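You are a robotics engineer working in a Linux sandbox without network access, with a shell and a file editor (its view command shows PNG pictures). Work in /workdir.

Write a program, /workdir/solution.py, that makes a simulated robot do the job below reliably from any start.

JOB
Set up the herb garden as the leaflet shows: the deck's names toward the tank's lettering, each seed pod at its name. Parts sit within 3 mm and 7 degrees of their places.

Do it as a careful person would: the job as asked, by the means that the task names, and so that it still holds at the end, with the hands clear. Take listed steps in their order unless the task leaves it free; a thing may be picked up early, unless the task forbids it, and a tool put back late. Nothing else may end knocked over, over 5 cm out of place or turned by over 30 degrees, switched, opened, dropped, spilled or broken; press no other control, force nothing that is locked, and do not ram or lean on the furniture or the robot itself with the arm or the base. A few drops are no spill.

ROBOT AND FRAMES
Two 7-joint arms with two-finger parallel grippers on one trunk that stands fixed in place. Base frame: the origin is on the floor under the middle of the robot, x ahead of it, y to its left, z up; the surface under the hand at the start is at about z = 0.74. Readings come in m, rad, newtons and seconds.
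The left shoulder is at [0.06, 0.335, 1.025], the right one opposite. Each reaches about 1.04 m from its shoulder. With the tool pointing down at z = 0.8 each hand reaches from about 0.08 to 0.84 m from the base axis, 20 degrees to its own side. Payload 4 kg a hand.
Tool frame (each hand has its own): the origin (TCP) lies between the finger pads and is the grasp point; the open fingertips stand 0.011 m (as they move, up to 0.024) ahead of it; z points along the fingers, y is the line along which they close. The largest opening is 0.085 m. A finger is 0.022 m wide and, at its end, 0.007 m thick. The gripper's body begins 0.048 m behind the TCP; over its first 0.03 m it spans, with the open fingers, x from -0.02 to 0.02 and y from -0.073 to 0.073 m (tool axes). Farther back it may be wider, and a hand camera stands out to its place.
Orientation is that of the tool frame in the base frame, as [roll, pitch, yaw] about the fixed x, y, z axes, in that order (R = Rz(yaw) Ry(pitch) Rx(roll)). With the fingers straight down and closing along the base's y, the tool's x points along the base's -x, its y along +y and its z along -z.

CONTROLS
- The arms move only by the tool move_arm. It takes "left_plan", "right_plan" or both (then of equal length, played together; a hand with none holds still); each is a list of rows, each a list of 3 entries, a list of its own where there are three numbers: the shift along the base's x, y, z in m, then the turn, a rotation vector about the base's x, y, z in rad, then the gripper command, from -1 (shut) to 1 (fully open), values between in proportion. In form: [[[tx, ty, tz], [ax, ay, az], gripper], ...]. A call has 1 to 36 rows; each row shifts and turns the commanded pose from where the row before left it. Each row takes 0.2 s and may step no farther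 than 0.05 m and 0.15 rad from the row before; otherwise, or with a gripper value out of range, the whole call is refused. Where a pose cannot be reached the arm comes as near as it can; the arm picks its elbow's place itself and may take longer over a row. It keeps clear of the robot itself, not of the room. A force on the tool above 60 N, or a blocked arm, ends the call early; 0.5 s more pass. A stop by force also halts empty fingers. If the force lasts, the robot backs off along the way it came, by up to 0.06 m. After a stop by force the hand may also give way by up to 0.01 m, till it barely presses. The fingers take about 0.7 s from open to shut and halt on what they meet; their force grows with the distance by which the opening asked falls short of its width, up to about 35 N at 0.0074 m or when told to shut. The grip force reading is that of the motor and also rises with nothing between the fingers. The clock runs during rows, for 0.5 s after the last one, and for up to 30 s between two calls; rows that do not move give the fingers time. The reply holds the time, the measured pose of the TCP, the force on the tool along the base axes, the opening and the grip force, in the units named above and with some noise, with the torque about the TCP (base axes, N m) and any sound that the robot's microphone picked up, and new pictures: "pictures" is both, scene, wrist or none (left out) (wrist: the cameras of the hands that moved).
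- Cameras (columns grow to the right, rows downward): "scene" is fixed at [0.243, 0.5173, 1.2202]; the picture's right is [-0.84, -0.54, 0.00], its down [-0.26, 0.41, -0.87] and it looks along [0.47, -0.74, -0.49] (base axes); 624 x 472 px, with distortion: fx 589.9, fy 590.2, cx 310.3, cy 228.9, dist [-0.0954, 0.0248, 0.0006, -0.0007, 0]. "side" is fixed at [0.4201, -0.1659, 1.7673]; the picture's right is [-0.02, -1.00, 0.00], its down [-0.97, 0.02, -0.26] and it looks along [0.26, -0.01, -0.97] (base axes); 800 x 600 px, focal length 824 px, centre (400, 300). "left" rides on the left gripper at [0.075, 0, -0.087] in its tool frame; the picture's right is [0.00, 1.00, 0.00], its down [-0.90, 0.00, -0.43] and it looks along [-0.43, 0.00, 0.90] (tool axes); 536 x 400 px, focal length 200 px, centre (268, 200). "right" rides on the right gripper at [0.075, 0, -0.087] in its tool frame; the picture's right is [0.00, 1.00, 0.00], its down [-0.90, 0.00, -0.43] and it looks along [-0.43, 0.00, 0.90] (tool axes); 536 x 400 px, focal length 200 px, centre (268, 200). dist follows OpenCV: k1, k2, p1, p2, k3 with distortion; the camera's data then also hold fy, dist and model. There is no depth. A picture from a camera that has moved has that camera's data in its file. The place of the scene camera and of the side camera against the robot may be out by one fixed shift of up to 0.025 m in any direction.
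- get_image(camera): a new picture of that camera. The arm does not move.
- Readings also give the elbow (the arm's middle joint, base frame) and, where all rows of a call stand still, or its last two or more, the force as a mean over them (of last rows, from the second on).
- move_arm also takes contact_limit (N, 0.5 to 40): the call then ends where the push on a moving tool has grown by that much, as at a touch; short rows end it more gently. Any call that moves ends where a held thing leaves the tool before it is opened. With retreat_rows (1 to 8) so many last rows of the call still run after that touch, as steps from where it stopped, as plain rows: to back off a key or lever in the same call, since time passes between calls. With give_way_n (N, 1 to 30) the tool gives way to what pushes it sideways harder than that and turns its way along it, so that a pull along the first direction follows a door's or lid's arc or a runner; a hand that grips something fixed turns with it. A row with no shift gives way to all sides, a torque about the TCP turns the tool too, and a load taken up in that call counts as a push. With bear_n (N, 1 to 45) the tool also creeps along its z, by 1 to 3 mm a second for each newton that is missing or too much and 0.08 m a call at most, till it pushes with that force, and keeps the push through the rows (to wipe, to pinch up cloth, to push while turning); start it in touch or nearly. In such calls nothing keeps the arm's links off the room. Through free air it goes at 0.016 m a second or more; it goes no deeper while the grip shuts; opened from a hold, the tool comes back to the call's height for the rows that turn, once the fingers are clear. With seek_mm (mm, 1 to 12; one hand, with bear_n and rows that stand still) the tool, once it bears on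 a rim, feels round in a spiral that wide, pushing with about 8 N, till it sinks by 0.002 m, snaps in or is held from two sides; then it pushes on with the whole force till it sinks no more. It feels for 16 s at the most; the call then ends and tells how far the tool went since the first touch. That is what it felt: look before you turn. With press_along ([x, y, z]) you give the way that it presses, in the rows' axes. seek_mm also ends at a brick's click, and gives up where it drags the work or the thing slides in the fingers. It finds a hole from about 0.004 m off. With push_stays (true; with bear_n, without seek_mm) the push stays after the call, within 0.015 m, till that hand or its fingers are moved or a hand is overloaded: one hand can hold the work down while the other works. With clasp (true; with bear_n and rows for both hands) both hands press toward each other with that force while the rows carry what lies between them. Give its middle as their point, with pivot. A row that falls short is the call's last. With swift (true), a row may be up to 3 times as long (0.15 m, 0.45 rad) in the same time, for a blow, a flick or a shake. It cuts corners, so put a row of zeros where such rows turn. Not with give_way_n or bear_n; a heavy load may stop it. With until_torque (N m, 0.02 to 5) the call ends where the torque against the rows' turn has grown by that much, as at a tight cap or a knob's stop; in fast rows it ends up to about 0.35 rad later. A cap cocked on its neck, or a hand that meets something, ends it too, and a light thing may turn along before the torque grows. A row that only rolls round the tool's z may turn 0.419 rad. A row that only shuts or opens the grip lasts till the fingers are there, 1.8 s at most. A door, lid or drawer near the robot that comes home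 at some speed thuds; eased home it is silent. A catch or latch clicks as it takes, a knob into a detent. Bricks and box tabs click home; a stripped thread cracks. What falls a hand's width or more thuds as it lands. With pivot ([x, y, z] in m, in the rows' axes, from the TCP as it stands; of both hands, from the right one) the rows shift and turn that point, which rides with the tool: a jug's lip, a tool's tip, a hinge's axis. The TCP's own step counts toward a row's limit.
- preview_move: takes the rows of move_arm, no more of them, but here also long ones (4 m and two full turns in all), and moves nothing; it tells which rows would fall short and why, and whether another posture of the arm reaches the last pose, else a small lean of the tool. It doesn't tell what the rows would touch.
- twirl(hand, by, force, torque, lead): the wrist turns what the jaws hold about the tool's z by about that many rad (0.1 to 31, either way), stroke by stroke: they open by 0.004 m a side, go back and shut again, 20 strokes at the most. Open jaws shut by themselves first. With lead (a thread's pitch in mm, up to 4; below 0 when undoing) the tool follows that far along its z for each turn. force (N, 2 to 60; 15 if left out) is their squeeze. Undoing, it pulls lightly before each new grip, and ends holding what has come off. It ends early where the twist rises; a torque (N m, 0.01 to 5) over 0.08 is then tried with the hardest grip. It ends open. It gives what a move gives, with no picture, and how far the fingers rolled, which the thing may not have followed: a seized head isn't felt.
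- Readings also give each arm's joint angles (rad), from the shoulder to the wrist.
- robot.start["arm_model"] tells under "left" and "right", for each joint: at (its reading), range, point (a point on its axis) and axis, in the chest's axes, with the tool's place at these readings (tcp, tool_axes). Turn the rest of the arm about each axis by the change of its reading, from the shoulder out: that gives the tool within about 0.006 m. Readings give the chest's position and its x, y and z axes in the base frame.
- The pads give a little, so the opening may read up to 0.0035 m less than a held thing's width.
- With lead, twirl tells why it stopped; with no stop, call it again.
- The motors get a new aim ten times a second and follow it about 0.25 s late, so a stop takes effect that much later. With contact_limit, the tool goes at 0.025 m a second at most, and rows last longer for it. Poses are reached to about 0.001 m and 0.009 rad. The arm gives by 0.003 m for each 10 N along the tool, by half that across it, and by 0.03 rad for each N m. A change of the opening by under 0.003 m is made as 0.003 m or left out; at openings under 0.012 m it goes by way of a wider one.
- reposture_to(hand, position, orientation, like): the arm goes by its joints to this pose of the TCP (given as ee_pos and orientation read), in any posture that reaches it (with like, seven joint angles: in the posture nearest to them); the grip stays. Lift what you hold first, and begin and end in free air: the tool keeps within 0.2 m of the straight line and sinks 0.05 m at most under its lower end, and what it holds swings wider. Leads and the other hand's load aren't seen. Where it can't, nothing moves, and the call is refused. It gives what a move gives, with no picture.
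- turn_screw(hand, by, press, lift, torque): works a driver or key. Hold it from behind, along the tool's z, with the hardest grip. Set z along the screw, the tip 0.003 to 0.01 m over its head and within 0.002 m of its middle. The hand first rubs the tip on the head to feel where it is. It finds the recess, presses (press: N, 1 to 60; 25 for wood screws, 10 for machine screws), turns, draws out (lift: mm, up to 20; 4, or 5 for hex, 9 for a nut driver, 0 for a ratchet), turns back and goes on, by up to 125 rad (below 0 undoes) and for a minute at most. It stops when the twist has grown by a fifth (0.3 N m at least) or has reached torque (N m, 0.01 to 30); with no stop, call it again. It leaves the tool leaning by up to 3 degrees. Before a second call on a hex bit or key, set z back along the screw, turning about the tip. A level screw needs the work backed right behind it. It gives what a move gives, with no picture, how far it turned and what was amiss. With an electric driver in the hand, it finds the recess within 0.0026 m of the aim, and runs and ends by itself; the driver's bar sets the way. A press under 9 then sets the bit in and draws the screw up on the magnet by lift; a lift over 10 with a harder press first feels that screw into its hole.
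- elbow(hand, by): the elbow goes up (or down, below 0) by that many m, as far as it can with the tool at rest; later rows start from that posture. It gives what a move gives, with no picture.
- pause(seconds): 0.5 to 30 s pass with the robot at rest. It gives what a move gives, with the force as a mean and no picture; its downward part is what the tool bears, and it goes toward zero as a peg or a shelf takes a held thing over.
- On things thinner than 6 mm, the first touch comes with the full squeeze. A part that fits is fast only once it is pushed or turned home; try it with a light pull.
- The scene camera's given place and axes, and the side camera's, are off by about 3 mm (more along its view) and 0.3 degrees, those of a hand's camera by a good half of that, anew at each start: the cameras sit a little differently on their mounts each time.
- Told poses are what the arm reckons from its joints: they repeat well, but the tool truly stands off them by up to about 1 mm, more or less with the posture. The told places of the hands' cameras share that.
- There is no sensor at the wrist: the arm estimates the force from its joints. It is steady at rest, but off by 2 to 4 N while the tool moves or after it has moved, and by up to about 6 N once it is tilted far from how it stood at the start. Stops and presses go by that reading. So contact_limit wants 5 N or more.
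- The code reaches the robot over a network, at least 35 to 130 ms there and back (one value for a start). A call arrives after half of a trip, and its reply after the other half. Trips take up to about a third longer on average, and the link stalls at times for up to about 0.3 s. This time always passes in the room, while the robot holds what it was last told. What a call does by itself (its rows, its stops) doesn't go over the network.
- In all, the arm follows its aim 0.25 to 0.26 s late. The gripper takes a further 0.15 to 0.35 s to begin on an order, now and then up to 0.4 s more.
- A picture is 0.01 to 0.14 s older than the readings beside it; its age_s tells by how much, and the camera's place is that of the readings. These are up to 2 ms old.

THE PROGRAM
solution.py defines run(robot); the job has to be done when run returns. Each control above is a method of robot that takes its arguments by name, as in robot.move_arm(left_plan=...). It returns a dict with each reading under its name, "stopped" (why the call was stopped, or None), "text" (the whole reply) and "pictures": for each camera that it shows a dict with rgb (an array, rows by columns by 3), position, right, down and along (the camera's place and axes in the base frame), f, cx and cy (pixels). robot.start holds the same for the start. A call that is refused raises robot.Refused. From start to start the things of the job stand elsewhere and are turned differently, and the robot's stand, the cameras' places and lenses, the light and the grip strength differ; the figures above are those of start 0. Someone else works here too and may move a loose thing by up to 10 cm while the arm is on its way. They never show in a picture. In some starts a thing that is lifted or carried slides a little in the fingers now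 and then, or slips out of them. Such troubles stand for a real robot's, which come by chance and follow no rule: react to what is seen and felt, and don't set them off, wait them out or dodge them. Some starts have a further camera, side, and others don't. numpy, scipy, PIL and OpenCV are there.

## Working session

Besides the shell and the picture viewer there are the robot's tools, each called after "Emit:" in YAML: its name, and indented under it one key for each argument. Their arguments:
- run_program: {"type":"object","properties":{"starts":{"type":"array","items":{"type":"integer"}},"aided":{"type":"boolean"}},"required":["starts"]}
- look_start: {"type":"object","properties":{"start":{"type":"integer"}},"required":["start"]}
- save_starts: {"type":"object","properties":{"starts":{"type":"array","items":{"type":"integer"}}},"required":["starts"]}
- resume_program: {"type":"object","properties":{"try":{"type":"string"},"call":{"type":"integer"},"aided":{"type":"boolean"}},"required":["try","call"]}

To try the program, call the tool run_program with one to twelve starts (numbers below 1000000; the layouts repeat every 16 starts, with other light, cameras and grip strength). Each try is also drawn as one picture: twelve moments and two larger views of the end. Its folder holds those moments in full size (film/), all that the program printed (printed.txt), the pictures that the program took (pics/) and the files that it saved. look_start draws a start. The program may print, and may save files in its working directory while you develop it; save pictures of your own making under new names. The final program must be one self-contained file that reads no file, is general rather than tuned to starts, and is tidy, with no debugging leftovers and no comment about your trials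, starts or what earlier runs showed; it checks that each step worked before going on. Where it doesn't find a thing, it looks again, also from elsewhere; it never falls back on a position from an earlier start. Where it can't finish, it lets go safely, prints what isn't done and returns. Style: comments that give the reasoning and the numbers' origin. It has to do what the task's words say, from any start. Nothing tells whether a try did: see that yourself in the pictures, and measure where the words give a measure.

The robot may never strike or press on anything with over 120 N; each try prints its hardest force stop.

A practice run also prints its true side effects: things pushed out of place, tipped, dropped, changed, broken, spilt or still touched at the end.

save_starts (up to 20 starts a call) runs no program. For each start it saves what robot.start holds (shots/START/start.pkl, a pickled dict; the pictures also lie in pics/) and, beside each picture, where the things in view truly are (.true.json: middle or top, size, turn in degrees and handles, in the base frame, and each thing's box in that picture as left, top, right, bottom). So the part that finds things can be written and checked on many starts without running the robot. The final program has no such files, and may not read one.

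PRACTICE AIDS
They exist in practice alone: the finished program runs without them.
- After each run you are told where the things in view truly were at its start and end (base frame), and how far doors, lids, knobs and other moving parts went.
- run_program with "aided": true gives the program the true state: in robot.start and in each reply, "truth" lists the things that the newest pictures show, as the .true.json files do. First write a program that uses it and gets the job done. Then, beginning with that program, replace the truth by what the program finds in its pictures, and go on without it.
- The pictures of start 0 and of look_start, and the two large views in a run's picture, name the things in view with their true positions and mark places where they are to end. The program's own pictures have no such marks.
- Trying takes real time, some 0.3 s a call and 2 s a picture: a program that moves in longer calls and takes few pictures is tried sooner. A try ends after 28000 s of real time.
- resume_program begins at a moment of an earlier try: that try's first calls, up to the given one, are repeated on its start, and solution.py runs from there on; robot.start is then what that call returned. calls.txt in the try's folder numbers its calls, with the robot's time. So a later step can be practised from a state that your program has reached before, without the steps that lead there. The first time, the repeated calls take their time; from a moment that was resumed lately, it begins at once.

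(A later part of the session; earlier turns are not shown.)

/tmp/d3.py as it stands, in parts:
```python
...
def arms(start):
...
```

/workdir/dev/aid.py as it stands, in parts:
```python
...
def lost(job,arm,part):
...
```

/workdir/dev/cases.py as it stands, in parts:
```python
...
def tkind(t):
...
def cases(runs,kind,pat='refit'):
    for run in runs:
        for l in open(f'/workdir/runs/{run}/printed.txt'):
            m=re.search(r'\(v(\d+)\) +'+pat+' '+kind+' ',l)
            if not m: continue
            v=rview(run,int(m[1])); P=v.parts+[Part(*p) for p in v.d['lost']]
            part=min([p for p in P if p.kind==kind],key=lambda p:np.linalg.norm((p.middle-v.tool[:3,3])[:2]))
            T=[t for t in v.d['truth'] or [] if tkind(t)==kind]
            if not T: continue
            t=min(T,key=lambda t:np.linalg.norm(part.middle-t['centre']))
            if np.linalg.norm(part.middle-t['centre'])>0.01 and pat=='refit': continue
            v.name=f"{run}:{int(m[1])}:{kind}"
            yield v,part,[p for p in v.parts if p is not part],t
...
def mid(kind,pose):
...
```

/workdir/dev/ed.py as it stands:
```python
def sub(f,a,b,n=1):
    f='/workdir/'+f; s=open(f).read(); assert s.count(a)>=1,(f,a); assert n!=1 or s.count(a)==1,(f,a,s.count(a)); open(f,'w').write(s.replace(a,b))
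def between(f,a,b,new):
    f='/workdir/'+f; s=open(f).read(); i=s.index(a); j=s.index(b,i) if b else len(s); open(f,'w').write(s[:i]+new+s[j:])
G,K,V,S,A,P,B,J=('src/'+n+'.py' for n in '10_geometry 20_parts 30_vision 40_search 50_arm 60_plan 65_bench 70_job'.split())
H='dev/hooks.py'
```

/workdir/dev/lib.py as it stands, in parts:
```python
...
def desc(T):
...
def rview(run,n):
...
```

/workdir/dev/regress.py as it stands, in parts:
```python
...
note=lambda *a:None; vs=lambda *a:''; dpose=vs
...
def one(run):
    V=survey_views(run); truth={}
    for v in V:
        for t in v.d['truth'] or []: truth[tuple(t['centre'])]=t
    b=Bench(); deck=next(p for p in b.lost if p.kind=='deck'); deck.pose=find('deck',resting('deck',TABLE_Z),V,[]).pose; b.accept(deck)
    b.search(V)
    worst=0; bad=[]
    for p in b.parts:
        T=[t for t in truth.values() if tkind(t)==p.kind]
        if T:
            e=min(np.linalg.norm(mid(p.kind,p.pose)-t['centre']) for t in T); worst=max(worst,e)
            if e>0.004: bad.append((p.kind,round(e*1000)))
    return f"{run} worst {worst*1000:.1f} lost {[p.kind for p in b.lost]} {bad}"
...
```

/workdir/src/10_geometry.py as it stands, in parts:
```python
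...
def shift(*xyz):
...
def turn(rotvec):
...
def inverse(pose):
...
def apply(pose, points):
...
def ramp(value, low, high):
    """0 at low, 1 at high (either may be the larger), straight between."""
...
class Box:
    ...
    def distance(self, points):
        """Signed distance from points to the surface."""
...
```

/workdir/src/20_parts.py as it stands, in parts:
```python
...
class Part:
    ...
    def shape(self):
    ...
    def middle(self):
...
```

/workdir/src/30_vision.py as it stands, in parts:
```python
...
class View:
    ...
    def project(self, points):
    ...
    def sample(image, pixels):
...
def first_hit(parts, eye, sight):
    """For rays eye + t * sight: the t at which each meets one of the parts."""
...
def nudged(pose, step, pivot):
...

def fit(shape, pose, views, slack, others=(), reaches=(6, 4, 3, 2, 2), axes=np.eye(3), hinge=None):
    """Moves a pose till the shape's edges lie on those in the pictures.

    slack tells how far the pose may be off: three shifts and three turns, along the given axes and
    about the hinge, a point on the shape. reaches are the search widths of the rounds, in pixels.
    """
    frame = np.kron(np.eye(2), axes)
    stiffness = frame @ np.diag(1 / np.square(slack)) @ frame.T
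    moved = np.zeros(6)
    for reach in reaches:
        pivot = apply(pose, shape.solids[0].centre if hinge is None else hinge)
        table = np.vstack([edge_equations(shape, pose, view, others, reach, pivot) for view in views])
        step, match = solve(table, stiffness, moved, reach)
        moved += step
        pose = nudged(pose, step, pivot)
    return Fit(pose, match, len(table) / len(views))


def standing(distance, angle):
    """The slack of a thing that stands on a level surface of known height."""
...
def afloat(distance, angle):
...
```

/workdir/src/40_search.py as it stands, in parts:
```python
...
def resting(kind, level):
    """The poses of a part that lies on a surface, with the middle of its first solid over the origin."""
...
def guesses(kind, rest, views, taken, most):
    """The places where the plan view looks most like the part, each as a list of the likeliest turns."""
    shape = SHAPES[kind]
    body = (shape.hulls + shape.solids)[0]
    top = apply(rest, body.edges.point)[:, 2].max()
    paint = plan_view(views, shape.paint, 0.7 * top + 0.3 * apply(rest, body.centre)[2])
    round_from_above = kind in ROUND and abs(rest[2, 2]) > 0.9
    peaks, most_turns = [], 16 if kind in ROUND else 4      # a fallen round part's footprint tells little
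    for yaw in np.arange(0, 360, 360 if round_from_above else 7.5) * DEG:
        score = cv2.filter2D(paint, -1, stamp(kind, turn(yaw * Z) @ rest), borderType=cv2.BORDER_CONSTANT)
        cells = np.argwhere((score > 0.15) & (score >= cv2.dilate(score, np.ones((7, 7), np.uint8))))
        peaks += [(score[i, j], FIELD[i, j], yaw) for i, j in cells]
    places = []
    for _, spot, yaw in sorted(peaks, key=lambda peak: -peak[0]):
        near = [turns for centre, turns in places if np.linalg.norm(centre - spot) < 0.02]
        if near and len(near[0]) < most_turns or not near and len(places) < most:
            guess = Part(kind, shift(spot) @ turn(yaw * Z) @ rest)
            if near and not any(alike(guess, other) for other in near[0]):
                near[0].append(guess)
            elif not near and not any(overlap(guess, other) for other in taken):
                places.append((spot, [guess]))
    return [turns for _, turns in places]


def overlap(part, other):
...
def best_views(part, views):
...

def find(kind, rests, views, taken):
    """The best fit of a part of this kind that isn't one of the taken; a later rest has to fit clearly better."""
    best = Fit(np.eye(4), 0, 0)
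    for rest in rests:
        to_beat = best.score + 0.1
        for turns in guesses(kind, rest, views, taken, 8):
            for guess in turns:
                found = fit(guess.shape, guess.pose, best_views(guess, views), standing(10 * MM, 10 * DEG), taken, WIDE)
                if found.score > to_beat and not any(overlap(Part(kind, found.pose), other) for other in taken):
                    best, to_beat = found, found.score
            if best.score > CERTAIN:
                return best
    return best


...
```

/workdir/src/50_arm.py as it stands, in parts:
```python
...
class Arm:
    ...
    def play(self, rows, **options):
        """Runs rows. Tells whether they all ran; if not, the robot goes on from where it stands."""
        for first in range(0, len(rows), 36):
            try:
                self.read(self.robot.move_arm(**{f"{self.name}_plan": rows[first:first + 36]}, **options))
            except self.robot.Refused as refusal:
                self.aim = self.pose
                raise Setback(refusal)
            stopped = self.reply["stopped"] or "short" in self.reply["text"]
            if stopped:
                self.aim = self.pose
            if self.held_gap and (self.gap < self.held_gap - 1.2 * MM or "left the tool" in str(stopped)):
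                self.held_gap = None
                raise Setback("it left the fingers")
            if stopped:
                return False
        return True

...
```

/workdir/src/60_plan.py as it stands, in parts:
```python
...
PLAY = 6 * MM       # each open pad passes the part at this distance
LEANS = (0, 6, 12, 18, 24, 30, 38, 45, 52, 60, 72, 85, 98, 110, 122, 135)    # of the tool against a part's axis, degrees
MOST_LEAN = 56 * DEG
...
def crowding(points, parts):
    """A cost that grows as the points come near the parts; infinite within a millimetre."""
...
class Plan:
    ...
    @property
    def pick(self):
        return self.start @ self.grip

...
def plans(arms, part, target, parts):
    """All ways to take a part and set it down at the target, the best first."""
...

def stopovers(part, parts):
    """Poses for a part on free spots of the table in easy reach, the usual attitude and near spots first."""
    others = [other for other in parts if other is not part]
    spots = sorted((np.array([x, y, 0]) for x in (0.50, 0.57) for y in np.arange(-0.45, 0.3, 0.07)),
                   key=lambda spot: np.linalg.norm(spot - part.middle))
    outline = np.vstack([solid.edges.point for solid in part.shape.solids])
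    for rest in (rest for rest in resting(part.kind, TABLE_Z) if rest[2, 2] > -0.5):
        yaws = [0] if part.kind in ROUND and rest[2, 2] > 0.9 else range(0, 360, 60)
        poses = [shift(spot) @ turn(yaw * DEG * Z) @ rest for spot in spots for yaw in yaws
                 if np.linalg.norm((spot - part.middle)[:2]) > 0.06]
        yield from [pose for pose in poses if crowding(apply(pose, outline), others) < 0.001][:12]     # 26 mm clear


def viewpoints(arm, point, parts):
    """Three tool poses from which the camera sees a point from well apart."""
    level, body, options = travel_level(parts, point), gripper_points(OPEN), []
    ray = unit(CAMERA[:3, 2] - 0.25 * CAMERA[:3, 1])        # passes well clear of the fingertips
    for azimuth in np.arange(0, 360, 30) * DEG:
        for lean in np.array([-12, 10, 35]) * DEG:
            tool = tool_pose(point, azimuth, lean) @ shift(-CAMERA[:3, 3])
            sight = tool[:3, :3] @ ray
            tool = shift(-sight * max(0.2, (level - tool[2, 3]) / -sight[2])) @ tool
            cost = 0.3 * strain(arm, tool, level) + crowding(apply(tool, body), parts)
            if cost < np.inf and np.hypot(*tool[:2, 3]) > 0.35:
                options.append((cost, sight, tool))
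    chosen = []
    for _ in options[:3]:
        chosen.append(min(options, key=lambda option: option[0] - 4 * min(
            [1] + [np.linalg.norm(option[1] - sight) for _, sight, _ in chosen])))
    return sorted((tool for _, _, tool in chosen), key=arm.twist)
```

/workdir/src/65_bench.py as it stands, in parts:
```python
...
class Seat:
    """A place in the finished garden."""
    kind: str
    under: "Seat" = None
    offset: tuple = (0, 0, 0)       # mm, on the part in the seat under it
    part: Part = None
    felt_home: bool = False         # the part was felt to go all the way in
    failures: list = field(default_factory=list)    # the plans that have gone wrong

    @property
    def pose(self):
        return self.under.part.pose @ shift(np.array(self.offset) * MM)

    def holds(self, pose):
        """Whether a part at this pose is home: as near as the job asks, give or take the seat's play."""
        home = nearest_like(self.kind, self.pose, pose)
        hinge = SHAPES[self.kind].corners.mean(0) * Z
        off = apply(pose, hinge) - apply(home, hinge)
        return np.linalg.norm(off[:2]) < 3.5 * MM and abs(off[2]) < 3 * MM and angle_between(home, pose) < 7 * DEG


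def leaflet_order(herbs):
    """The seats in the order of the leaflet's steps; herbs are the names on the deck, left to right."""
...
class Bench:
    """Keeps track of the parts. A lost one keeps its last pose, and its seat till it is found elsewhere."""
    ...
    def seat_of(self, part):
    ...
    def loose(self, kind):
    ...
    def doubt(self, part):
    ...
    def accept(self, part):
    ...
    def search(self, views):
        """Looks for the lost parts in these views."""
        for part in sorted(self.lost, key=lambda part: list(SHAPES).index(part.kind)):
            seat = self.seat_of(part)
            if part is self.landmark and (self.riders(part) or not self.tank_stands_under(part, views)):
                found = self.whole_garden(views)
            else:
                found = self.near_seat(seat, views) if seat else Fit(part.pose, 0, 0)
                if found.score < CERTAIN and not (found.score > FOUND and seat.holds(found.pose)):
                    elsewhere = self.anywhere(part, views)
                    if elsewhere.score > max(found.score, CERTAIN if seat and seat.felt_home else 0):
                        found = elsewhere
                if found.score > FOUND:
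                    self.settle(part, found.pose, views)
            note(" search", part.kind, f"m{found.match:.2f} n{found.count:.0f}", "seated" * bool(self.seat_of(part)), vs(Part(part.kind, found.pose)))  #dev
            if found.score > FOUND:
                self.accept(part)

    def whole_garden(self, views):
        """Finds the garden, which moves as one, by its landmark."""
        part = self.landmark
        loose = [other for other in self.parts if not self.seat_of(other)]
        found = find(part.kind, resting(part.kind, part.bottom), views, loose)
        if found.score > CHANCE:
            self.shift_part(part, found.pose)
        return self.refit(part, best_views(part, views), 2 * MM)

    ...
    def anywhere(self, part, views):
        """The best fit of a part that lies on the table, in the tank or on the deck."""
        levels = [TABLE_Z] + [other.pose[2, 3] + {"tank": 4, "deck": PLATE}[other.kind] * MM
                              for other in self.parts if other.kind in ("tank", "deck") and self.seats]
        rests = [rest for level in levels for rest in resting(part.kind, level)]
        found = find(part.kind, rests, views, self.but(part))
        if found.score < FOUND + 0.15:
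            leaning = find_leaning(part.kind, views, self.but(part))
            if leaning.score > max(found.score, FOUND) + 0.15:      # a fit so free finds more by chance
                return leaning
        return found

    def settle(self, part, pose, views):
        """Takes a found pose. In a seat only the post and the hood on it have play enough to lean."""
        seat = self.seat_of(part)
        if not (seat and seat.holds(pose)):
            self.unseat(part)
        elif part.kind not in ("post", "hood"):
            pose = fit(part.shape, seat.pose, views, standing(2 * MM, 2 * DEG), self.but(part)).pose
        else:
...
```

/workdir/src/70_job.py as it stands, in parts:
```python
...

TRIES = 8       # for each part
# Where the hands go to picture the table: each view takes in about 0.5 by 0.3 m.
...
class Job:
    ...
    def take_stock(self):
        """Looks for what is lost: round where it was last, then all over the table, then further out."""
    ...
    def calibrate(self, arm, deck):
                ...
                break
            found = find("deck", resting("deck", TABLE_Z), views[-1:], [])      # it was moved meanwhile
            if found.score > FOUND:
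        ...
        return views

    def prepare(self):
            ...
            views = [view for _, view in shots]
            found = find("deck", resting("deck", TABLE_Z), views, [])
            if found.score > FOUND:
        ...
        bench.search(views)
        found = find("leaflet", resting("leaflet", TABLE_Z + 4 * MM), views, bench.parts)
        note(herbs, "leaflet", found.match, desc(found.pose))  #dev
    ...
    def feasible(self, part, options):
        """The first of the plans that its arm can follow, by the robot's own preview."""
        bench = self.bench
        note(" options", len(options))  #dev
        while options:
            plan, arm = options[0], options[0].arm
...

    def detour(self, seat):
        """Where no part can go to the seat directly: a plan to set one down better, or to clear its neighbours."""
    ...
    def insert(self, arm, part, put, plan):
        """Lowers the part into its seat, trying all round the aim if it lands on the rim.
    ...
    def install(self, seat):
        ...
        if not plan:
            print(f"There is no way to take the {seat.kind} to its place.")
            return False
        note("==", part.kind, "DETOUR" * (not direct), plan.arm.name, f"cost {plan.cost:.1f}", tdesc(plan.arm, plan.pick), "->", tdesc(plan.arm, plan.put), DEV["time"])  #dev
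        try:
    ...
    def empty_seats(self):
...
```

```bash
cd /workdir && grep -B6 -A6 "690.9 stopped" runs/01[4-7]_*/printed.txt | sed 's/; the commanded pose is now the measured one//; s/  */ /g; s/printed.txt//' | cut -c1-190; python - <<'E'
import sys,time; sys.path.insert(0,'/workdir/dev'); sys.path.insert(0,'/tmp')
from d5 import *
n=len(glob.glob('runs/017_start5/v*.pkl'))-1
v=rview('017_start5',n); print([(p.kind,p.middle.round(3).tolist()) for p in v.parts if p.kind in('dome','hood')],v.d['lost'])
E
grep -v '^-*$' runs/017_start5/printed.txt | tail -22 | sed 's/  */ /g' | cut -c1-150
```

```text
runs/017_start5/- down 0 short 3 [ 0.7 -0.3 2.3][-0.1 -0.2 -0. ] <[-1.5 1.2 -1.8] yaw 113.1/-69 tilt 0.1/0 z 0.782>
runs/017_start5/- (v093) refit thyme m0.85 n30 [ 0.7 -0.5 0. ][-0. 0. 0.] <[-0.8 0.6 -0.1] yaw 113.1/-70 tilt 0.0/0 z 0.78>
runs/017_start5/- options 1266
runs/017_start5/-== dome right cost 1.0 az 45 lean 12 tw 33 st 0.671 -> az 68 lean 12 tw 30 st 0.663 674.5
runs/017_start5/- (v094) refit dome m1.00 n36 [ 0.3 -0.1 -0. ][ 0. -0. -0.] <[-1.5 0.9 0.2] yaw 45.0/-87 tilt 0.0/0 z 0.74>
runs/017_start5/- (v095) refit dome m1.00 n36 [ 0.3 -0.4 -0. ][ 0. -0. -0.] <[-1.1 0.4 0.1] yaw 45.0/-87 tilt 0.0/0 z 0.74>
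runs/017_start5/: ! right 690.9 stopped in row 1 (right hand): the held thing left the tool []
runs/017_start5/- gap 0.0422 5.2
runs/017_start5/- (v096) held dome m0.91 n22 [-0.1 0.1 0.7][-0. 0.2 -0. ] <[-1. 0.8 -1.2] yaw 45.3/-87 tilt 0.3/0 z 0.853> was <[-1. 0.8 -0.5] yaw 45.3/-87 tilt 0.4/0 z 0.853>
runs/017_start5/- (v097) held dome m0.63 n22 [0. 0. 0.2][ 0. -0. 0.] <[-0.5 0.4 -0.5] yaw 67.5/-65 tilt 0.2/0 z 0.853> was <[-0.5 0.3 -0.2] yaw 67.5/-65 tilt 0.2/0 z 0.853>
runs/017_start5/- refit deck m0.95 n100 [ 0. -0.3 0. ][-0. -0. -0.] <[-1.1 -0.1 0.5] yaw -97.2/-97 tilt 0.0/0 z 0.793>
runs/017_start5/- refit basket m0.99 n21 [ 0.8 0.5 -0. ][0. 0. 0.] <[-0.6 1.1 0.1] yaw -67.3/-84 tilt 0.0/0 z 0.776>
runs/017_start5/- (v098) held dome m0.85 n22 [0. 0.1 0.4][-0. 0.2 -0. ] <[-0.6 0.3 -0.5] yaw 67.5/-65 tilt 0.3/0 z 0.821> was <[-0.7 0.2 -0.1] yaw 67.5/-65 tilt 0.1/0 z 0.821>
[('dome', [0.707, -0.068, 0.827]), ('hood', [0.599, -0.594, 0.75]), ('dome', [0.697, -0.126, 0.827]), ('dome', [0.658, -0.089, 0.762]), ('dome', [0.688, -0.207, 0.827])] []
 (v144) refit dome m1.00 n72 [0.4 0.1 0. ][0. 0. 0.] <[-0.7 1.4 0.2] yaw -60.0/-14 tilt 180.0/180 z 0.74>
 (v145) refit dome m0.66 n60 [ 0.3 -0.1 0. ][0. 0. 0.] <[-0.4 1.2 0.2] yaw -60.0/-14 tilt 180.0/180 z 0.74>
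 gap 0.0429 5.5
 (v146) (v147) (v148) search dome m0.93 n103 <[-1. 0.6 -0.4] yaw 0.2/1 tilt 90.0/89 z 0.731>
 options 0
 options 151
== dome right cost 5.5 az 270 lean -38 tw -90 st 0.605 -> az 293 lean 52 tw -95 st 0.643 1233.7
 (v149) refit dome m0.96 n96 [ 0.6 -0.1 0. ][-0. -0. 0.4] <[-0.2 0.5 -0.4] yaw -89.1/1 tilt 90.0/89 z 0.731>
 (v150) refit dome m0.90 n88 [-0.6 -0.1 0. ][-0. -0. 0.] <[-0.7 0.4 -0.4] yaw -89.1/1 tilt 90.0/89 z 0.731>
 gap 0.0429 4.8
 (v151) held dome m0.62 n73 [-0.8 0. 0.5][ 0. 0.4 -0. ] <[-1. 1.8 0.5] yaw -49.4/1 tilt 89.7/89 z 0.844> was <[-1. 0.9 0.2] yaw 16.2/1 tilt 90.1/89 z 
 (v152) held dome m0.96 n24 [-0.5 0. 0.3][-0. 0.3 0. ] <[-0.9 -0.7 -1.1] yaw -67.5/66 tilt 0.3/1 z 0.863> was <[-0.8 -0.8 -0.5] yaw -67.5/66 tilt 0.2/
 refit deck m0.93 n94 [ 0.3 0.3 -0. ][ 0. 0. -0.] <[-0.8 0.4 0.5] yaw -97.2/-97 tilt 0.0/0 z 0.793>
 refit basket m0.00 n0 [0. 0. 0.][0. 0. 0.] <[-0.1 0.3 0.1] yaw -82.5/67 tilt 0.0/0 z 0.776>
 (v153) held dome m1.00 n24 [-0.5 0. 0.3][0. 0. 0.] <[-1.2 -0.7 -1.1] yaw -67.5/66 tilt 0.2/1 z 0.821> was <[-1.1 -0.8 -0.5] yaw -67.5/66 tilt 0.2/1 z
 refit deck m0.99 n102 [-0.1 -0.5 -0. ][ 0. 0. -0.] <[-0.9 -0.1 0.5] yaw -97.2/-97 tilt 0.0/0 z 0.793>
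 refit basket m0.00 n0 [0. 0. 0.][0. 0. 0.] <[-0.2 -0.1 0.1] yaw -82.5/67 tilt 0.0/0 z 0.776>
 down 0 short 0 [ 0.7 -0.2 -0.6][-0.1 -0.3 0. ] <[-1.1 -0.4 0.1] yaw -67.5/66 tilt 0.1/0 z 0.804>
 (v154) refit dome m1.00 n36 [0.3 0.3 0. ][-0. -0. -0.] <[-1. 0.1 0.1] yaw -67.5/66 tilt 0.0/0 z 0.804>
 options 0
There is no way to take the dome to its place.
Not in place: dome, post, hood
```

```bash
cd /workdir && grep -v '^-*$' runs/017_start5/printed.txt | sed -n '/^== dome/,$p' | grep -E "search|DROP|DOUBT|^The|^==" | sed 's/  */ /g' | cut -c1-150 | head -16
```

```text
== dome right cost 1.0 az 45 lean 12 tw 33 st 0.671 -> az 68 lean 12 tw 30 st 0.663 674.5
== dome right cost 0.6 az 45 lean 6 tw 40 st 0.594 -> az 68 lean 6 tw 35 st 0.661 715.4
DROP dome h 37 tilt -14
The dome: dropped by hook.
 (v102) (v103) (v104) search dome m0.67 n30 <[25.3 92.3 3.6] yaw -97.9/-88 tilt 90.0/0 z 0.74>
== dome right cost 0.6 az 75 lean 6 tw 64 st 0.548 -> az 83 lean 6 tw 50 st 0.669 754.8
 DOUBT dome m0.08 n33 <[25.3 92.3 3.6] yaw -97.9/-88 tilt 90.0/0 z 0.74>
The dome: things aren't where they were.
 (v106) (v107) (v108) search dome m1.00 n34 <[-1.5 1. 0.1] yaw 0.0/-88 tilt 0.0/0 z 0.74>
 search dome m0.86 n19 <[-48. -15.2 -60.4] yaw -6.8/-65 tilt 90.0/0 z 0.804>
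== dome right cost 0.7 az 105 lean 6 tw 94 st 0.565 -> az 83 lean 6 tw 50 st 0.669 793.8
== dome right cost 0.4 az 60 lean -0 tw 60 st 0.538 -> az 83 lean 0 tw 56 st 0.653 858.8
The dome: the fingers met something.
 (v116) (v117) (v118) search dome m0.96 n36 <[-1.5 0.7 0.1] yaw 0.0/-83 tilt 0.0/0 z 0.74>
== dome right cost 0.5 az 90 lean -0 tw 89 st 0.535 -> az 98 lean 0 tw 71 st 0.653 892.4
DROP dome h 38 tilt -11
```

```bash
cd /workdir && python - <<'E'
import sys; sys.path.insert(0,'dev')
from ed import *
sub(A,'''            if self.held_gap and (self.gap < self.held_gap - 1.2 * MM or "left the tool" in str(stopped)):
''','''            if self.held_gap and self.gap < max(self.held_gap - 1.2 * MM, (self.held_gap + self.opening) / 2):
''')
sub(S,'''    peaks, most_turns = [], 16 if kind in ROUND else 4      # a fallen round part's footprint tells little
''','''    peaks, most_turns = [], 16 if shape.radius < 0.06 else 4    # a small footprint tells little of the turn
''')
between(S,'def find(kind',None,'''def weigh(guess, views, taken, slack):
    """Fits a guess. It counts for nothing inside another part, and for less if it would mostly be hidden."""
    views = best_views(guess, views)
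    found = fit(guess.shape, guess.pose, views, slack, taken, WIDE)
    part = Part(guess.kind, found.pose)
    points = apply(part.pose, part.shape.solids[0].edges.point)
    shown = [view.sample(view.free, view.project(points)) * (first_hit(taken, view.eye, points - view.eye) > 0.98)
             for view in views]
    found.match *= ramp(np.mean(shown), 0.2, 0.45) * (not any(overlap(part, other) for other in taken))
    return found


def find(kind, level, views, taken):
    """The best fit of a part that lies flat at this level and isn't one of the taken.

    A less usual attitude has to fit clearly better.
    """
    best = NOTHING
    for rest in resting(kind, level):
        to_beat = best.score + 0.1
        for turns in guesses(kind, rest, views, taken, 8):
            for guess in turns:
                found = weigh(guess, views, taken, standing(10 * MM, 10 * DEG))
                if found.score > to_beat:
                    best, to_beat = found, found.score
            if best.score > CERTAIN:
                return best
    return best


def find_leaning(kind, views, taken):
    """The best fit of a part that leans on something: each way of lying flat is tilted and let loose."""
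    fits = [NOTHING]
    for rest in resting(kind, TABLE_Z):
        for guess in sum(guesses(kind, rest, views, taken, 2), []):
            axes = (guess.pose @ inverse(rest))[:3, :3]
            for tilt in (0 * X, X, -X, Y, -Y):
                pose = nudged(guess.pose, np.hstack([3 * MM * Z, 25 * DEG * axes @ tilt]), guess.middle)
                found = weigh(Part(kind, pose), views, taken, afloat(8 * MM, 12 * DEG))
                if -3 * MM < Part(kind, found.pose).bottom - TABLE_Z < 12 * MM:
                    fits.append(found)
    return max(fits, key=lambda found: found.score)


def ground_under(part, parts):
    """The height of the surface below a part's middle."""
    return max(TABLE_Z, part.middle[2] - first_hit(parts, part.middle, -Z[None])[0])
''')
sub(V,'''def fit(shape, pose, views''','''NOTHING = Fit(np.eye(4), 0, 0)


def fit(shape, pose, views''')
between(B,'''        levels = [TABLE_Z] + [other''','''    def settle(''','''        others, best = self.but(part), NOTHING
        floors = [seat.part.pose[2, 3] + {"tank": 4, "deck": PLATE}[seat.kind] * MM
                  for seat in self.seats if seat.part in others and seat.kind in ("tank", "deck")]
        for level in [TABLE_Z, *floors]:
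            found = find(part.kind, level, views, others)
            if found.score > best.score + 0.1 and abs(ground_under(Part(part.kind, found.pose), others) - level) < 2 * MM:
                best = found
            if best.score > CERTAIN:
                return best
        if best.score < FOUND + 0.15:
            leaning = find_leaning(part.kind, views, others)
            if leaning.score > max(best.score, FOUND) + 0.15:       # a fit so free finds more by chance
                return leaning
        return best

''')
sub(B,'find(part.kind, resting(part.kind, part.bottom), views, loose)','find(part.kind, part.bottom, views, loose)')
sub(B,'if seat else Fit(part.pose, 0, 0)','if seat else NOTHING')
sub(B,'''    failures: list = field(default_factory=list)    # the plans that have gone wrong
''','''    failures: list = field(default_factory=list)    # the plans that have gone wrong
    dead_ends: int = 0              # how often there was no plan at all
''')
sub(J,'resting("deck", TABLE_Z), views[-1:]','TABLE_Z, views[-1:]')
sub(J,'resting("deck", TABLE_Z), views, []','TABLE_Z, views, []')
sub(J,'resting("leaflet", TABLE_Z + 4 * MM)','TABLE_Z + 4 * MM')
sub('dev/regress.py',"resting('deck',TABLE_Z)","TABLE_Z")
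sub(P,'110, 122, 135)    # of the tool against a part\'s axis, degrees','110, 122, 135, 150, 165, 180)  # tool to part, degrees')
between(P,'def stopovers(','def viewpoints(','''def stopovers(part, parts):
    """Poses for a part on free spots of the table in easy reach: the usual attitude first, the opener spot first."""
    others = [other for other in parts if other is not part]
    spots = [np.array([x, y, TABLE_Z]) for x in (0.50, 0.56) for y in np.arange(-0.45, 0.3, 0.07)]
    room = [min(solid.distance(apply(inverse(other.pose), spot)) for other in others for solid in other.shape.solids)
            for spot in spots]
    spots = [spots[k] * (X + Y) for k in np.argsort(room)[::-1] if np.linalg.norm(spots[k] - part.middle) > 0.06]
    outline = np.vstack([solid.edges.point for solid in part.shape.solids])
    for rest in resting(part.kind, TABLE_Z):
        yaws = [0] if part.kind in ROUND and abs(rest[2, 2]) > 0.9 else range(0, 360, 45)
        poses = [shift(spot) @ turn(yaw * DEG * Z) @ rest for spot in spots for yaw in yaws]
        yield from [pose for pose in poses if crowding(apply(pose, outline), others) < 0.001][:16]     # 26 mm clear


''')
between(J,'    def detour(self, seat):','    def pick(self','''    def lay_aside(self, part, helps):
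        """A plan that takes the part to the first stopover that helps."""
        for stop in filter(helps, stopovers(part, self.bench.parts)):
            plan = self.feasible(part, plans(self.arms, part, stop, self.bench.parts))
            if plan:
                return part, plan

    def detour(self, seat):
        """Where no part can go to the seat directly: a plan that brings that nearer.

        Best, the part is laid so that it can go next; else more upright, else just in the open.
        If it can't be taken at all, a neighbour is cleared away.
        """
        bench = self.bench
        for wanted in bench.loose(seat.kind):
            near = [part for part in bench.but(wanted) if part.kind not in ("tank", "leaflet")
                    and not bench.seat_of(part) and np.linalg.norm(part.middle - wanted.middle) < 0.1]
            steps = [(wanted, lambda stop: plans(self.arms, Part(seat.kind, stop), seat.pose, bench.but(wanted))),
                     (wanted, lambda stop: stop[2, 2] > wanted.pose[2, 2] - 0.3),
                     *((part, lambda stop: stop[2, 2] > -0.5) for part in near)]
            for part, helps in steps:
                found = self.lay_aside(part, helps)
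                if found:
                    return found

''')
sub(J,'''            print(f"There is no way to take the {seat.kind} to its place.")
            return False
''','''            print(f"No way was found to take the {seat.kind} to its place.")
            seat.dead_ends += 1
            for part in self.bench.loose(seat.kind):    # it may have been mistaken
                self.bench.doubt(part)
            self.take_stock()
            return seat.dead_ends < 3
''')
sub(J,'TRIES = 8 ','TRIES = 10')
sub(J,'''        note(" options", len(options))  #dev
''','''        if options: note(" options", len(options))  #dev
''')
E
cat > /tmp/d7.py <<'E'
import sys,time; sys.path.insert(0,'/workdir/dev'); sys.path.insert(0,'/tmp')
from d3 import *
import lib; lib.note=lambda *a:None; lib.vs=lib.dpose=lambda *a:''
from cases import tkind,mid
def bench_of(v):
    b=Bench(); b.parts=v.parts; b.lost=[Part(*p) for p in v.d['lost']]
    b.seats=leaflet_order([k for k,_ in v.d['seats'] if k in HERBS])
    for s,(k,pose) in zip(b.seats,v.d['seats']):
        if pose is not None: s.part=next(p for p in b.parts+b.lost if p.kind==k and np.allclose(p.pose,pose))
    return b
for run,ns,kind in (('017_start4',(16,17,18),'pump'),('017_start4',(28,29,30),'pump'),('017_start5',(102,103,104),'dome'),('017_start5',(106,107,108),'dome'),('016_start1',(16,17,18),'pump')):
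    V=[rview(run,n) for n in ns]; b=bench_of(V[-1]); lost=[p for p in b.lost if p.kind==kind]; t0=time.time(); b.search(V)
    for p in lost:
        T=[t for t in V[-1].d['truth'] if tkind(t)==kind]; t=min(T,key=lambda t:np.linalg.norm(mid(kind,p.pose)-t['centre']))
        print(run,ns,'lost' if p in b.lost else f"{(mid(kind,p.pose)-t['centre'])*1000} tilt {np.arccos(p.pose[2,2])/DEG:.0f}/{t['tilt']}",round(time.time()-t0))
for run in ('017_start1','017_start3'):
    v=rview(run,len(glob.glob(f'runs/{run}/v*.pkl'))-1); j=Job.__new__(Job); j.right,j.left=j.arms=arms(int(run[9:])); j.bench=bench_of(v)
    if run=='017_start3':
        p=j.bench.lost[0]; p.pose=shift(0.789,-0.022,0.7782)@turn(np.pi*X); j.bench.accept(p)
    j.feasible=lambda part,o:o[0] if o else None
    t0=time.time(); r=j.detour(j.empty_seats()[0]); print(run,r and (r[0].kind,desc(r[1].start),desc(r[1].goal),r[1].cost),time.time()-t0)
E
python /tmp/d7.py; export OMP_NUM_THREADS=1 OPENBLAS_NUM_THREADS=1; python dev/regress.py '01[34]_*' 2>&1 | tr '\n' ';' | sed 's/01._start//g; s/lost \[\] \[\]//g'
```

```text
017_start4 (16, 17, 18) [-0.9986  0.2376  0.0001] tilt 90/90 3
017_start4 (28, 29, 30) [-0.6147 -0.6575  0.0002] tilt 90/90 5
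017_start5 (102, 103, 104) [-1.4409  0.5028  0.1501] tilt 180/180 24
017_start5 (106, 107, 108) [-1.4934  1.0074  0.15  ] tilt 0/0 28
017_start5 (106, 107, 108) lost 28
016_start1 (16, 17, 18) [1.2106 0.634  1.566 ] tilt 120/119 33
017_start1 ('dome', '[712.0 -213.7 804.0] rpy[0.0 0.0 117.7]', '[500.0 -310.0 740.0] rpy[0.0 0.0 105.0]', np.float64(0.960755985135173)) 5.944435119628906
10 worst 1.4 ;11 worst 1.6 ;12 worst 1.2 ;13 worst 1.6 ;14 worst 1.1 ;15 worst 2.5 ;24 worst 1.0 ;9 worst 1.7 ;100 worst 1.4 ;101 worst 2.5 ;102 worst 1.2 ;103 worst 2.7 ;104 worst 1.3 ;105 worst 1.9 ;106 worst 1.5 ;107 worst 0.8 ;108 worst 1.2 ;109 worst 1.4 ;110 worst 1.2 ;111 worst 0.8 ;Traceback (most recent call last):
  File "/tmp/d7.py", line 19, in <module>
    p=j.bench.lost[0]; p.pose=shift(0.789,-0.022,0.7782)@turn(np.pi*X); j.bench.accept(p)
      ~~~~~~~~~~~~^^^
IndexError: list index out of range
```

```bash
cd /workdir && ls && cat build.sh && wc -l src/*.py && cat src/10_geometry.py src/20_parts.py
```

```text
build.sh
dev
lg.sh
mont.py
pics
runs
shots
solution.py
src
start0
tr.py
v
#!/bin/bash
# usage: build.sh final | build.sh dev [extra files]
cd /workdir
if [ "$1" = final ]; then cat src/[0-9]*.py | grep -v '#dev$' > solution.py
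else shift; cat src/[0-9]*.py dev/hooks.py "$@" > solution.py; fi
python -m pyflakes solution.py 2>/dev/null; python -c "import ast;ast.parse(open('solution.py').read())"; wc -l solution.py
  217 src/10_geometry.py
  104 src/20_parts.py
  273 src/30_vision.py
  141 src/40_search.py
  151 src/50_arm.py
  180 src/60_plan.py
  192 src/65_bench.py
  342 src/70_job.py
 1600 total
from contextlib import suppress
from dataclasses import dataclass, field

import cv2
import numpy as np
from scipy.optimize import linear_sum_assignment
from scipy.spatial.transform import Rotation

MM = 0.001
DEG = np.pi / 180
X, Y, Z = np.eye(3)
TABLE_Z = 0.74      # given with the job


# ---------------------------------------------------------------- poses (4 x 4 matrices)

def shift(*xyz):
    pose = np.eye(4)
    pose[:3, 3] = np.hstack(xyz)
    return pose


def turn(rotvec):
    pose = np.eye(4)
    pose[:3, :3] = Rotation.from_rotvec(rotvec).as_matrix()
    return pose


def inverse(pose):
    return np.linalg.inv(pose)


def apply(pose, points):
    return np.asarray(points) @ pose[:3, :3].T + pose[:3, 3]


def unit(vectors):
    return vectors / (np.linalg.norm(vectors, axis=-1, keepdims=True) + 1e-12)


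def dot(a, b):
    return (a * b).sum(-1)


def rotation_between(a, b):
    """The rotation vector, in the base's axes, that takes pose a to pose b."""
    return Rotation.from_matrix(b[:3, :3] @ a[:3, :3].T).as_rotvec()


def angle_between(a, b):
    return np.linalg.norm(rotation_between(a, b))


def heading(vector):
    return np.arctan2(vector[1], vector[0])


def wrap(angle):
    return (angle + np.pi) % (2 * np.pi) - np.pi


def ramp(value, low, high):
    """0 at low, 1 at high (either may be the larger), straight between."""
    return np.clip((value - low) / (high - low), 0, 1)


def tool_pose(position, azimuth, lean):
    """The fingers point down, leaning toward the camera's side; that side lies at this azimuth."""
    return shift(position) @ turn(azimuth * Z) @ turn(-lean * Y) @ turn(np.pi * X)


def azimuth_of(tool):
    return heading(tool[:3, 1]) + np.pi / 2


def lifted(pose, height):
    return shift(height * Z) @ pose


# ---------------------------------------------------------------- shapes

@dataclass
class Edges:
    """Sample points on edges: place, tangent, normals of the two faces there, and the paint."""
    point: np.ndarray
    tangent: np.ndarray
    face: np.ndarray
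    other: np.ndarray
    paint: str


def line_edges(start, end, face, other, paint, step=3 * MM):
    start, end = np.array(start, float), np.array(end, float)
    count = int(np.clip(np.linalg.norm(end - start) / step, 2, 40))
    points = start + ((np.arange(count) + 0.5) / count)[:, None] * (end - start)
    return Edges(points, *(np.tile(v, (count, 1)) for v in (unit(end - start), face, other)), paint)


def circle_edges(centre, radius, face, outward, paint, count=36):
    angle = (np.arange(count) + 0.5) * 2 * np.pi / count
    radial = np.stack([np.cos(angle), np.sin(angle), 0 * angle], 1)
    return Edges(np.array(centre) + radius * radial, np.cross(Z, radial), np.tile(face, (count, 1)),
                 outward * radial, paint)


def join(edges):
    return Edges(*(np.vstack([getattr(e, name) for e in edges])
                   for name in ("point", "tangent", "face", "other")), edges[0].paint)


def patch(centre, size, paint, axes=(X, Y)):
    """The border of a painted rectangle (mm) that spans the two axes."""
    centre, one, two = np.array(centre) * MM, axes[0] * size[0] * MM / 2, axes[1] * size[1] * MM / 2
    return join([line_edges(centre + sign * a - b, centre + sign * a + b, np.cross(*axes), sign * unit(a), paint)
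                 for a, b in ((one, two), (two, one)) for sign in (-1, 1)])


def disc(centre, diameter, paint, outward=1):
    """The border of a painted upward disc (mm); with outward -1, of a hole in the paint."""
    return circle_edges(np.array(centre) * MM, diameter * MM / 2, Z, outward, paint)


def facing_away(edges, eye):
    """Of a convex solid's edges, those on its outline from this eye, with their outward directions."""
    sight = edges.point - eye
    keep = dot(edges.face, sight) * dot(edges.other, sight) < 0
    outward = unit(np.cross(edges.tangent[keep], sight[keep]))
    return edges.point[keep], outward * np.sign(dot(outward, (edges.face + edges.other)[keep]))[:, None]


class Box:
    """A block (mm), its edges rounded by fillet. With corner, its upright edges are too round to use."""

    def __init__(self, length, width, zs, paint=None, at=(0, 0), fillet=0, corner=0):
        self.centre = np.array([*at, np.mean(zs)]) * MM
        self.half = np.array([length, width, zs[1] - zs[0]]) * MM / 2
        self.paint, self.fillet = paint, fillet * MM
        core = self.half - self.fillet
        ends = core - corner * MM
        self.edges = join([line_edges(self.centre + core * (s * a + t * b) - ends * c,
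                                      self.centre + core * (s * a + t * b) + ends * c, s * a, t * b, paint)
                           for a, b, c in ((Y, Z, X), (Z, X, Y), (X, Y, Z))[:2 if corner else 3]
                           for s in (-1, 1) for t in (-1, 1)])

    def outline(self, eye):
        points, outward = facing_away(self.edges, eye)
        return points + self.fillet * outward, outward

    def span(self, eye, sight):
        sight = np.where(np.abs(sight) < 1e-9, 1e-9, sight)
        one, two = (self.centre - self.half - eye) / sight, (self.centre + self.half - eye) / sight
        return np.minimum(one, two).max(1), np.maximum(one, two).min(1)

    def entry(self, eye, sight):
        """For rays eye + t * sight: the t at which each enters the solid, inf where it misses."""
        near, far = self.span(eye, sight)
        return np.where((near < far) & (far > 0), near, np.inf)

    def overshoot(self, points):
        return np.abs(points - self.centre) - self.half

    def distance(self, points):
        """Signed distance from points to the surface."""
        over = self.overshoot(points)
        return np.linalg.norm(np.maximum(over, 0), axis=-1) + np.minimum(over.max(-1), 0)


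class Lathe(Box):
    """A convex solid turned about z from (diameter, z) pairs in mm; as an obstacle, a cylinder."""

    def __init__(self, profile, paint=None):
        widest = max(diameter for diameter, _ in profile)
        super().__init__(widest, widest, (profile[0][1], profile[-1][1]), paint)
        self.rings = np.array(profile) * [MM / 2, MM]
        self.slopes = unit(np.diff(self.rings, axis=0)[:, ::-1] * [1, -1])     # normals as (radial, z)
        normals = [(0, -1), *self.slopes, (0, 1)]
        rims = [circle_edges(z * Z, radius, Z, 1, paint) for radius, z in self.rings]
        for rim, below, above in zip(rims, normals, normals[1:]):
            rim.face, rim.other = (n[0] * rim.other + n[1] * Z for n in (below, above))
        self.edges = join(rims)

    def outline(self, eye):
        points, outward = facing_away(self.edges, eye)
        for low, high, (out, up) in zip(self.rings, self.rings[1:], self.slopes):
            cosine = (out * low[0] - up * (eye[2] - low[1])) / (out * np.hypot(*eye[:2]) + 1e-9)
            for side in (-1, 1) if abs(cosine) < 1 else ():
                angle = heading(eye) + side * np.arccos(cosine)
                radial = np.array([np.cos(angle), np.sin(angle), 0])
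                limb = line_edges(low[0] * radial + low[1] * Z, high[0] * radial + high[1] * Z,
                                  out * radial + up * Z, Z, self.paint)
                points, outward = np.vstack([points, limb.point]), np.vstack([outward, limb.face])
        return points, outward

    def span(self, eye, sight):
        near, far = super().span(eye, sight)
        a, b = dot(sight[:, :2], sight[:, :2]) + 1e-12, sight[:, :2] @ eye[:2]
        square = b * b - a * (eye[:2] @ eye[:2] - self.half[0] ** 2)
        root = np.sqrt(np.maximum(square, 0))
        return np.maximum(near, (-b - root) / a), np.where(square > 0, np.minimum(far, (-b + root) / a), -np.inf)

    def overshoot(self, points):
        return np.stack([np.linalg.norm(points[..., :2], axis=-1) - self.half[0],
                         np.abs(points[..., 2] - self.centre[2]) - self.half[2]], -1)


@dataclass
class Shape:
    paint: str                                      # of the body as a whole
    solids: list                                    # these hide things and are obstacles
    marks: list = field(default_factory=list)       # crisp borders, used where they face up
    hulls: list = field(default_factory=list)       # outlines of hollow or rounded bodies

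    def __post_init__(self):
        signs = np.array([(x, y, z) for x in (-1, 1) for y in (-1, 1) for z in (-1, 1)])
        self.corners = np.vstack([solid.centre + signs * solid.half for solid in self.solids])
        self.radius = np.linalg.norm(self.corners, axis=1).max()


# ---------------------------------------------------------------- the kit
# Sizes in mm, measured in close pictures of the parts. Each part's origin is the middle of its
# foot as it stands in the finished garden; x runs to the right as one reads the tank's lettering,
# y to the back, z up.

HERBS = {"basil": "green", "dill": "yellow", "chive": "purple", "thyme": "orange"}
HOLES = [(x, 6) for x in (-98, -40, 40, 98)]
BARS = [(x, -24) for x, _ in HOLES]     # a bar in the herb's colour goes with each name on the deck
SOCKET = (0, 69.2)
PLATE = 11      # the deck's top face
SIDES = (-1, 1)

SHAPES = {
    "tank": Shape("white", [Box(270, 110, (0, 4)), Box(32, 24, (0, 60), "white", SOCKET),
                   *(Box(270, 3, (0, 60), None, (0, side * 53.5)) for side in SIDES),
                   *(Box(3, 110, (0, 60), None, (side * 133.5, 0)) for side in SIDES),
                   *(Box(46.8, 2.4, (4, 11.5), "darker", (0, side * 17.2)) for side in SIDES),
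                   *(Box(2.4, 36.8, (4, 11.5), "darker", (side * 22.2, 0)) for side in SIDES)],
                  [patch((*SOCKET, 58.5), (22, 14), "darker")], [Box(270, 110, (0, 60), "white", corner=7)]),
    "pump": Shape("black", [Box(39.7, 30, (0, 34), "black", fillet=4), Lathe([(12, 34), (12, 45)], "blue")]),
    "deck": Shape("slate", [Box(270, 110, (7, PLATE), "slate"), Box(262, 102, (0, 7)), Box(12, 40, (PLATE, 29))],
                  [join([patch((*bar, PLATE), (46.5, 8.5), "vivid") for bar in BARS]),
                   join([disc((*hole, PLATE), 31.2, "slate", -1) for hole in HOLES])]),
    "basket": Shape("white", [Lathe([(37.4, 28), (37.4, 38.2)]), Lathe([(25, 0), (30, 28)])],
                    [disc((0, 0, 38.2), 37.4, "paler"), disc((0, 0, 35.5), 24.3, "darker")]),
    **{herb: Shape(colour, [Lathe([(23, 29.7), (23, 47.8)], colour), Lathe([(18.3, 0), (20.8, 3), (20.8, 29.7)], "darker")])
       for herb, colour in HERBS.items()},
    "dome": Shape("glass", [Lathe([(43.4, 0), (43.4, 28)]), Lathe([(12, 28), (12, 36.3)])],
                  [disc((0, 0, 28), 44, "paler")], [Lathe([(43.4, 0), (43.4, 28), (40, 31.3), (31, 34), (17, 36)])]),
    "post": Shape("metal", [Box(22, 14, (0, 160))],      # its sides mirror the table, so the upper face is used
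                  [patch((0, 7 * side, 80), (160, 21.5), "metal", (Z, side * X)) for side in SIDES]
                  + [patch((11 * side, 0, 80), (13.5, 160), "metal", (side * Y, Z)) for side in SIDES]),
    "hood": Shape("white", [Box(200.7, 54.3, (0, 16), "white", (0, -63), fillet=5), Box(24, 26, (0, 15), "white", (0, -24)),
                   Box(32, 23.7, (0, 27.5), "white")],
                  [join([patch((10 * k, -63, 16), (2.6, 30), "darker") for k in range(-7, 8)])]),
    "leaflet": Shape("white", [Box(420, 2, (0, 50)), Box(420, 2, (50, 297))]),     # A3; only an obstacle
}
KIT = {"tank": 1, "deck": 1, "hood": 1, "post": 1, "pump": 1, "basket": 4, "dome": 4, **dict.fromkeys(HERBS, 1)}
ROUND = ("basket", "dome", *HERBS)


def symmetries(kind):
    """The turns that leave a part looking the same; a round one is taken in steps of 15 degrees."""
    count = 24 if kind in ROUND else 2 if kind in ("pump", "post") else 1
    turns = [turn(2 * np.pi * k / count * Z) for k in range(count)]
    end_over_end = shift(2 * SHAPES[kind].solids[0].centre) @ turn(np.pi * X)
    return turns + [end_over_end @ one for one in turns if kind == "post"]


def nearest_like(kind, target, pose):
    """Of the poses that look the same as the target, the one nearest to the given pose."""
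    if kind in ROUND:
        return target @ turn(heading(target[:3, :3].T @ pose[:3, 0]) * Z)
    return min((target @ one for one in symmetries(kind)), key=lambda twin: angle_between(twin, pose))


@dataclass(eq=False)
class Part:
    kind: str
    pose: np.ndarray

    @property
    def shape(self):
        return SHAPES[self.kind]

    @property
    def middle(self):
        return apply(self.pose, self.shape.corners).mean(0)

    @property
    def top(self):
        return apply(self.pose, self.shape.corners)[:, 2].max()

    @property
    def bottom(self):
        return min(apply(self.pose, solid.edges.point)[:, 2].min() - solid.fillet for solid in self.shape.solids)


# ---------------------------------------------------------------- the gripper
# A two-finger linkage gripper. The outer figures are those given with the job; the links were
# matched to the hand cameras' pictures.

OPEN = 0.085


def tip_reach(gap):
    """How far the fingertips stand ahead of the TCP: they swing on a 57.5 mm link."""
    return np.sqrt(0.0575 ** 2 - (gap / 2 - 0.0057) ** 2) - 0.033


def gripper_blocks(gap):
    """The gripper as convex blocks in the tool frame, each a list of its corners."""
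    y, tip = gap / 2 / MM, tip_reach(gap) / MM
    # Each block is an outline in (y, z), mm, drawn out to a half width along x.
    halves = [(11, [(y, tip), (y + 7, tip), (y + 12, tip - 38), (y, tip - 38)]),
              (19.5, [(y + 2, tip - 41), (y + 8, tip - 38), (y + 14, tip - 44), (20, -81), (7, -75)]),
              (13.5, [(y + 7, tip - 39), (y + 29, tip - 46), (y + 32, tip - 52), (y + 7, tip - 52)]),
              (13.5, [(y + 32, tip - 50), (y + 20, tip - 50), (25, -85), (57 + 0.27 * y, -68 - 0.5 * y)]),
              (30, [(0, -61), (17, -61), (38, -90), (0, -90)]),
              (38, [(0, -80), (22, -80), (38, -142), (0, -142)])]
    return [np.array([(sx * width, side * py, pz) for sx in (-1, 1) for py, pz in outline]) * MM
            for width, outline in halves for side in SIDES]
```

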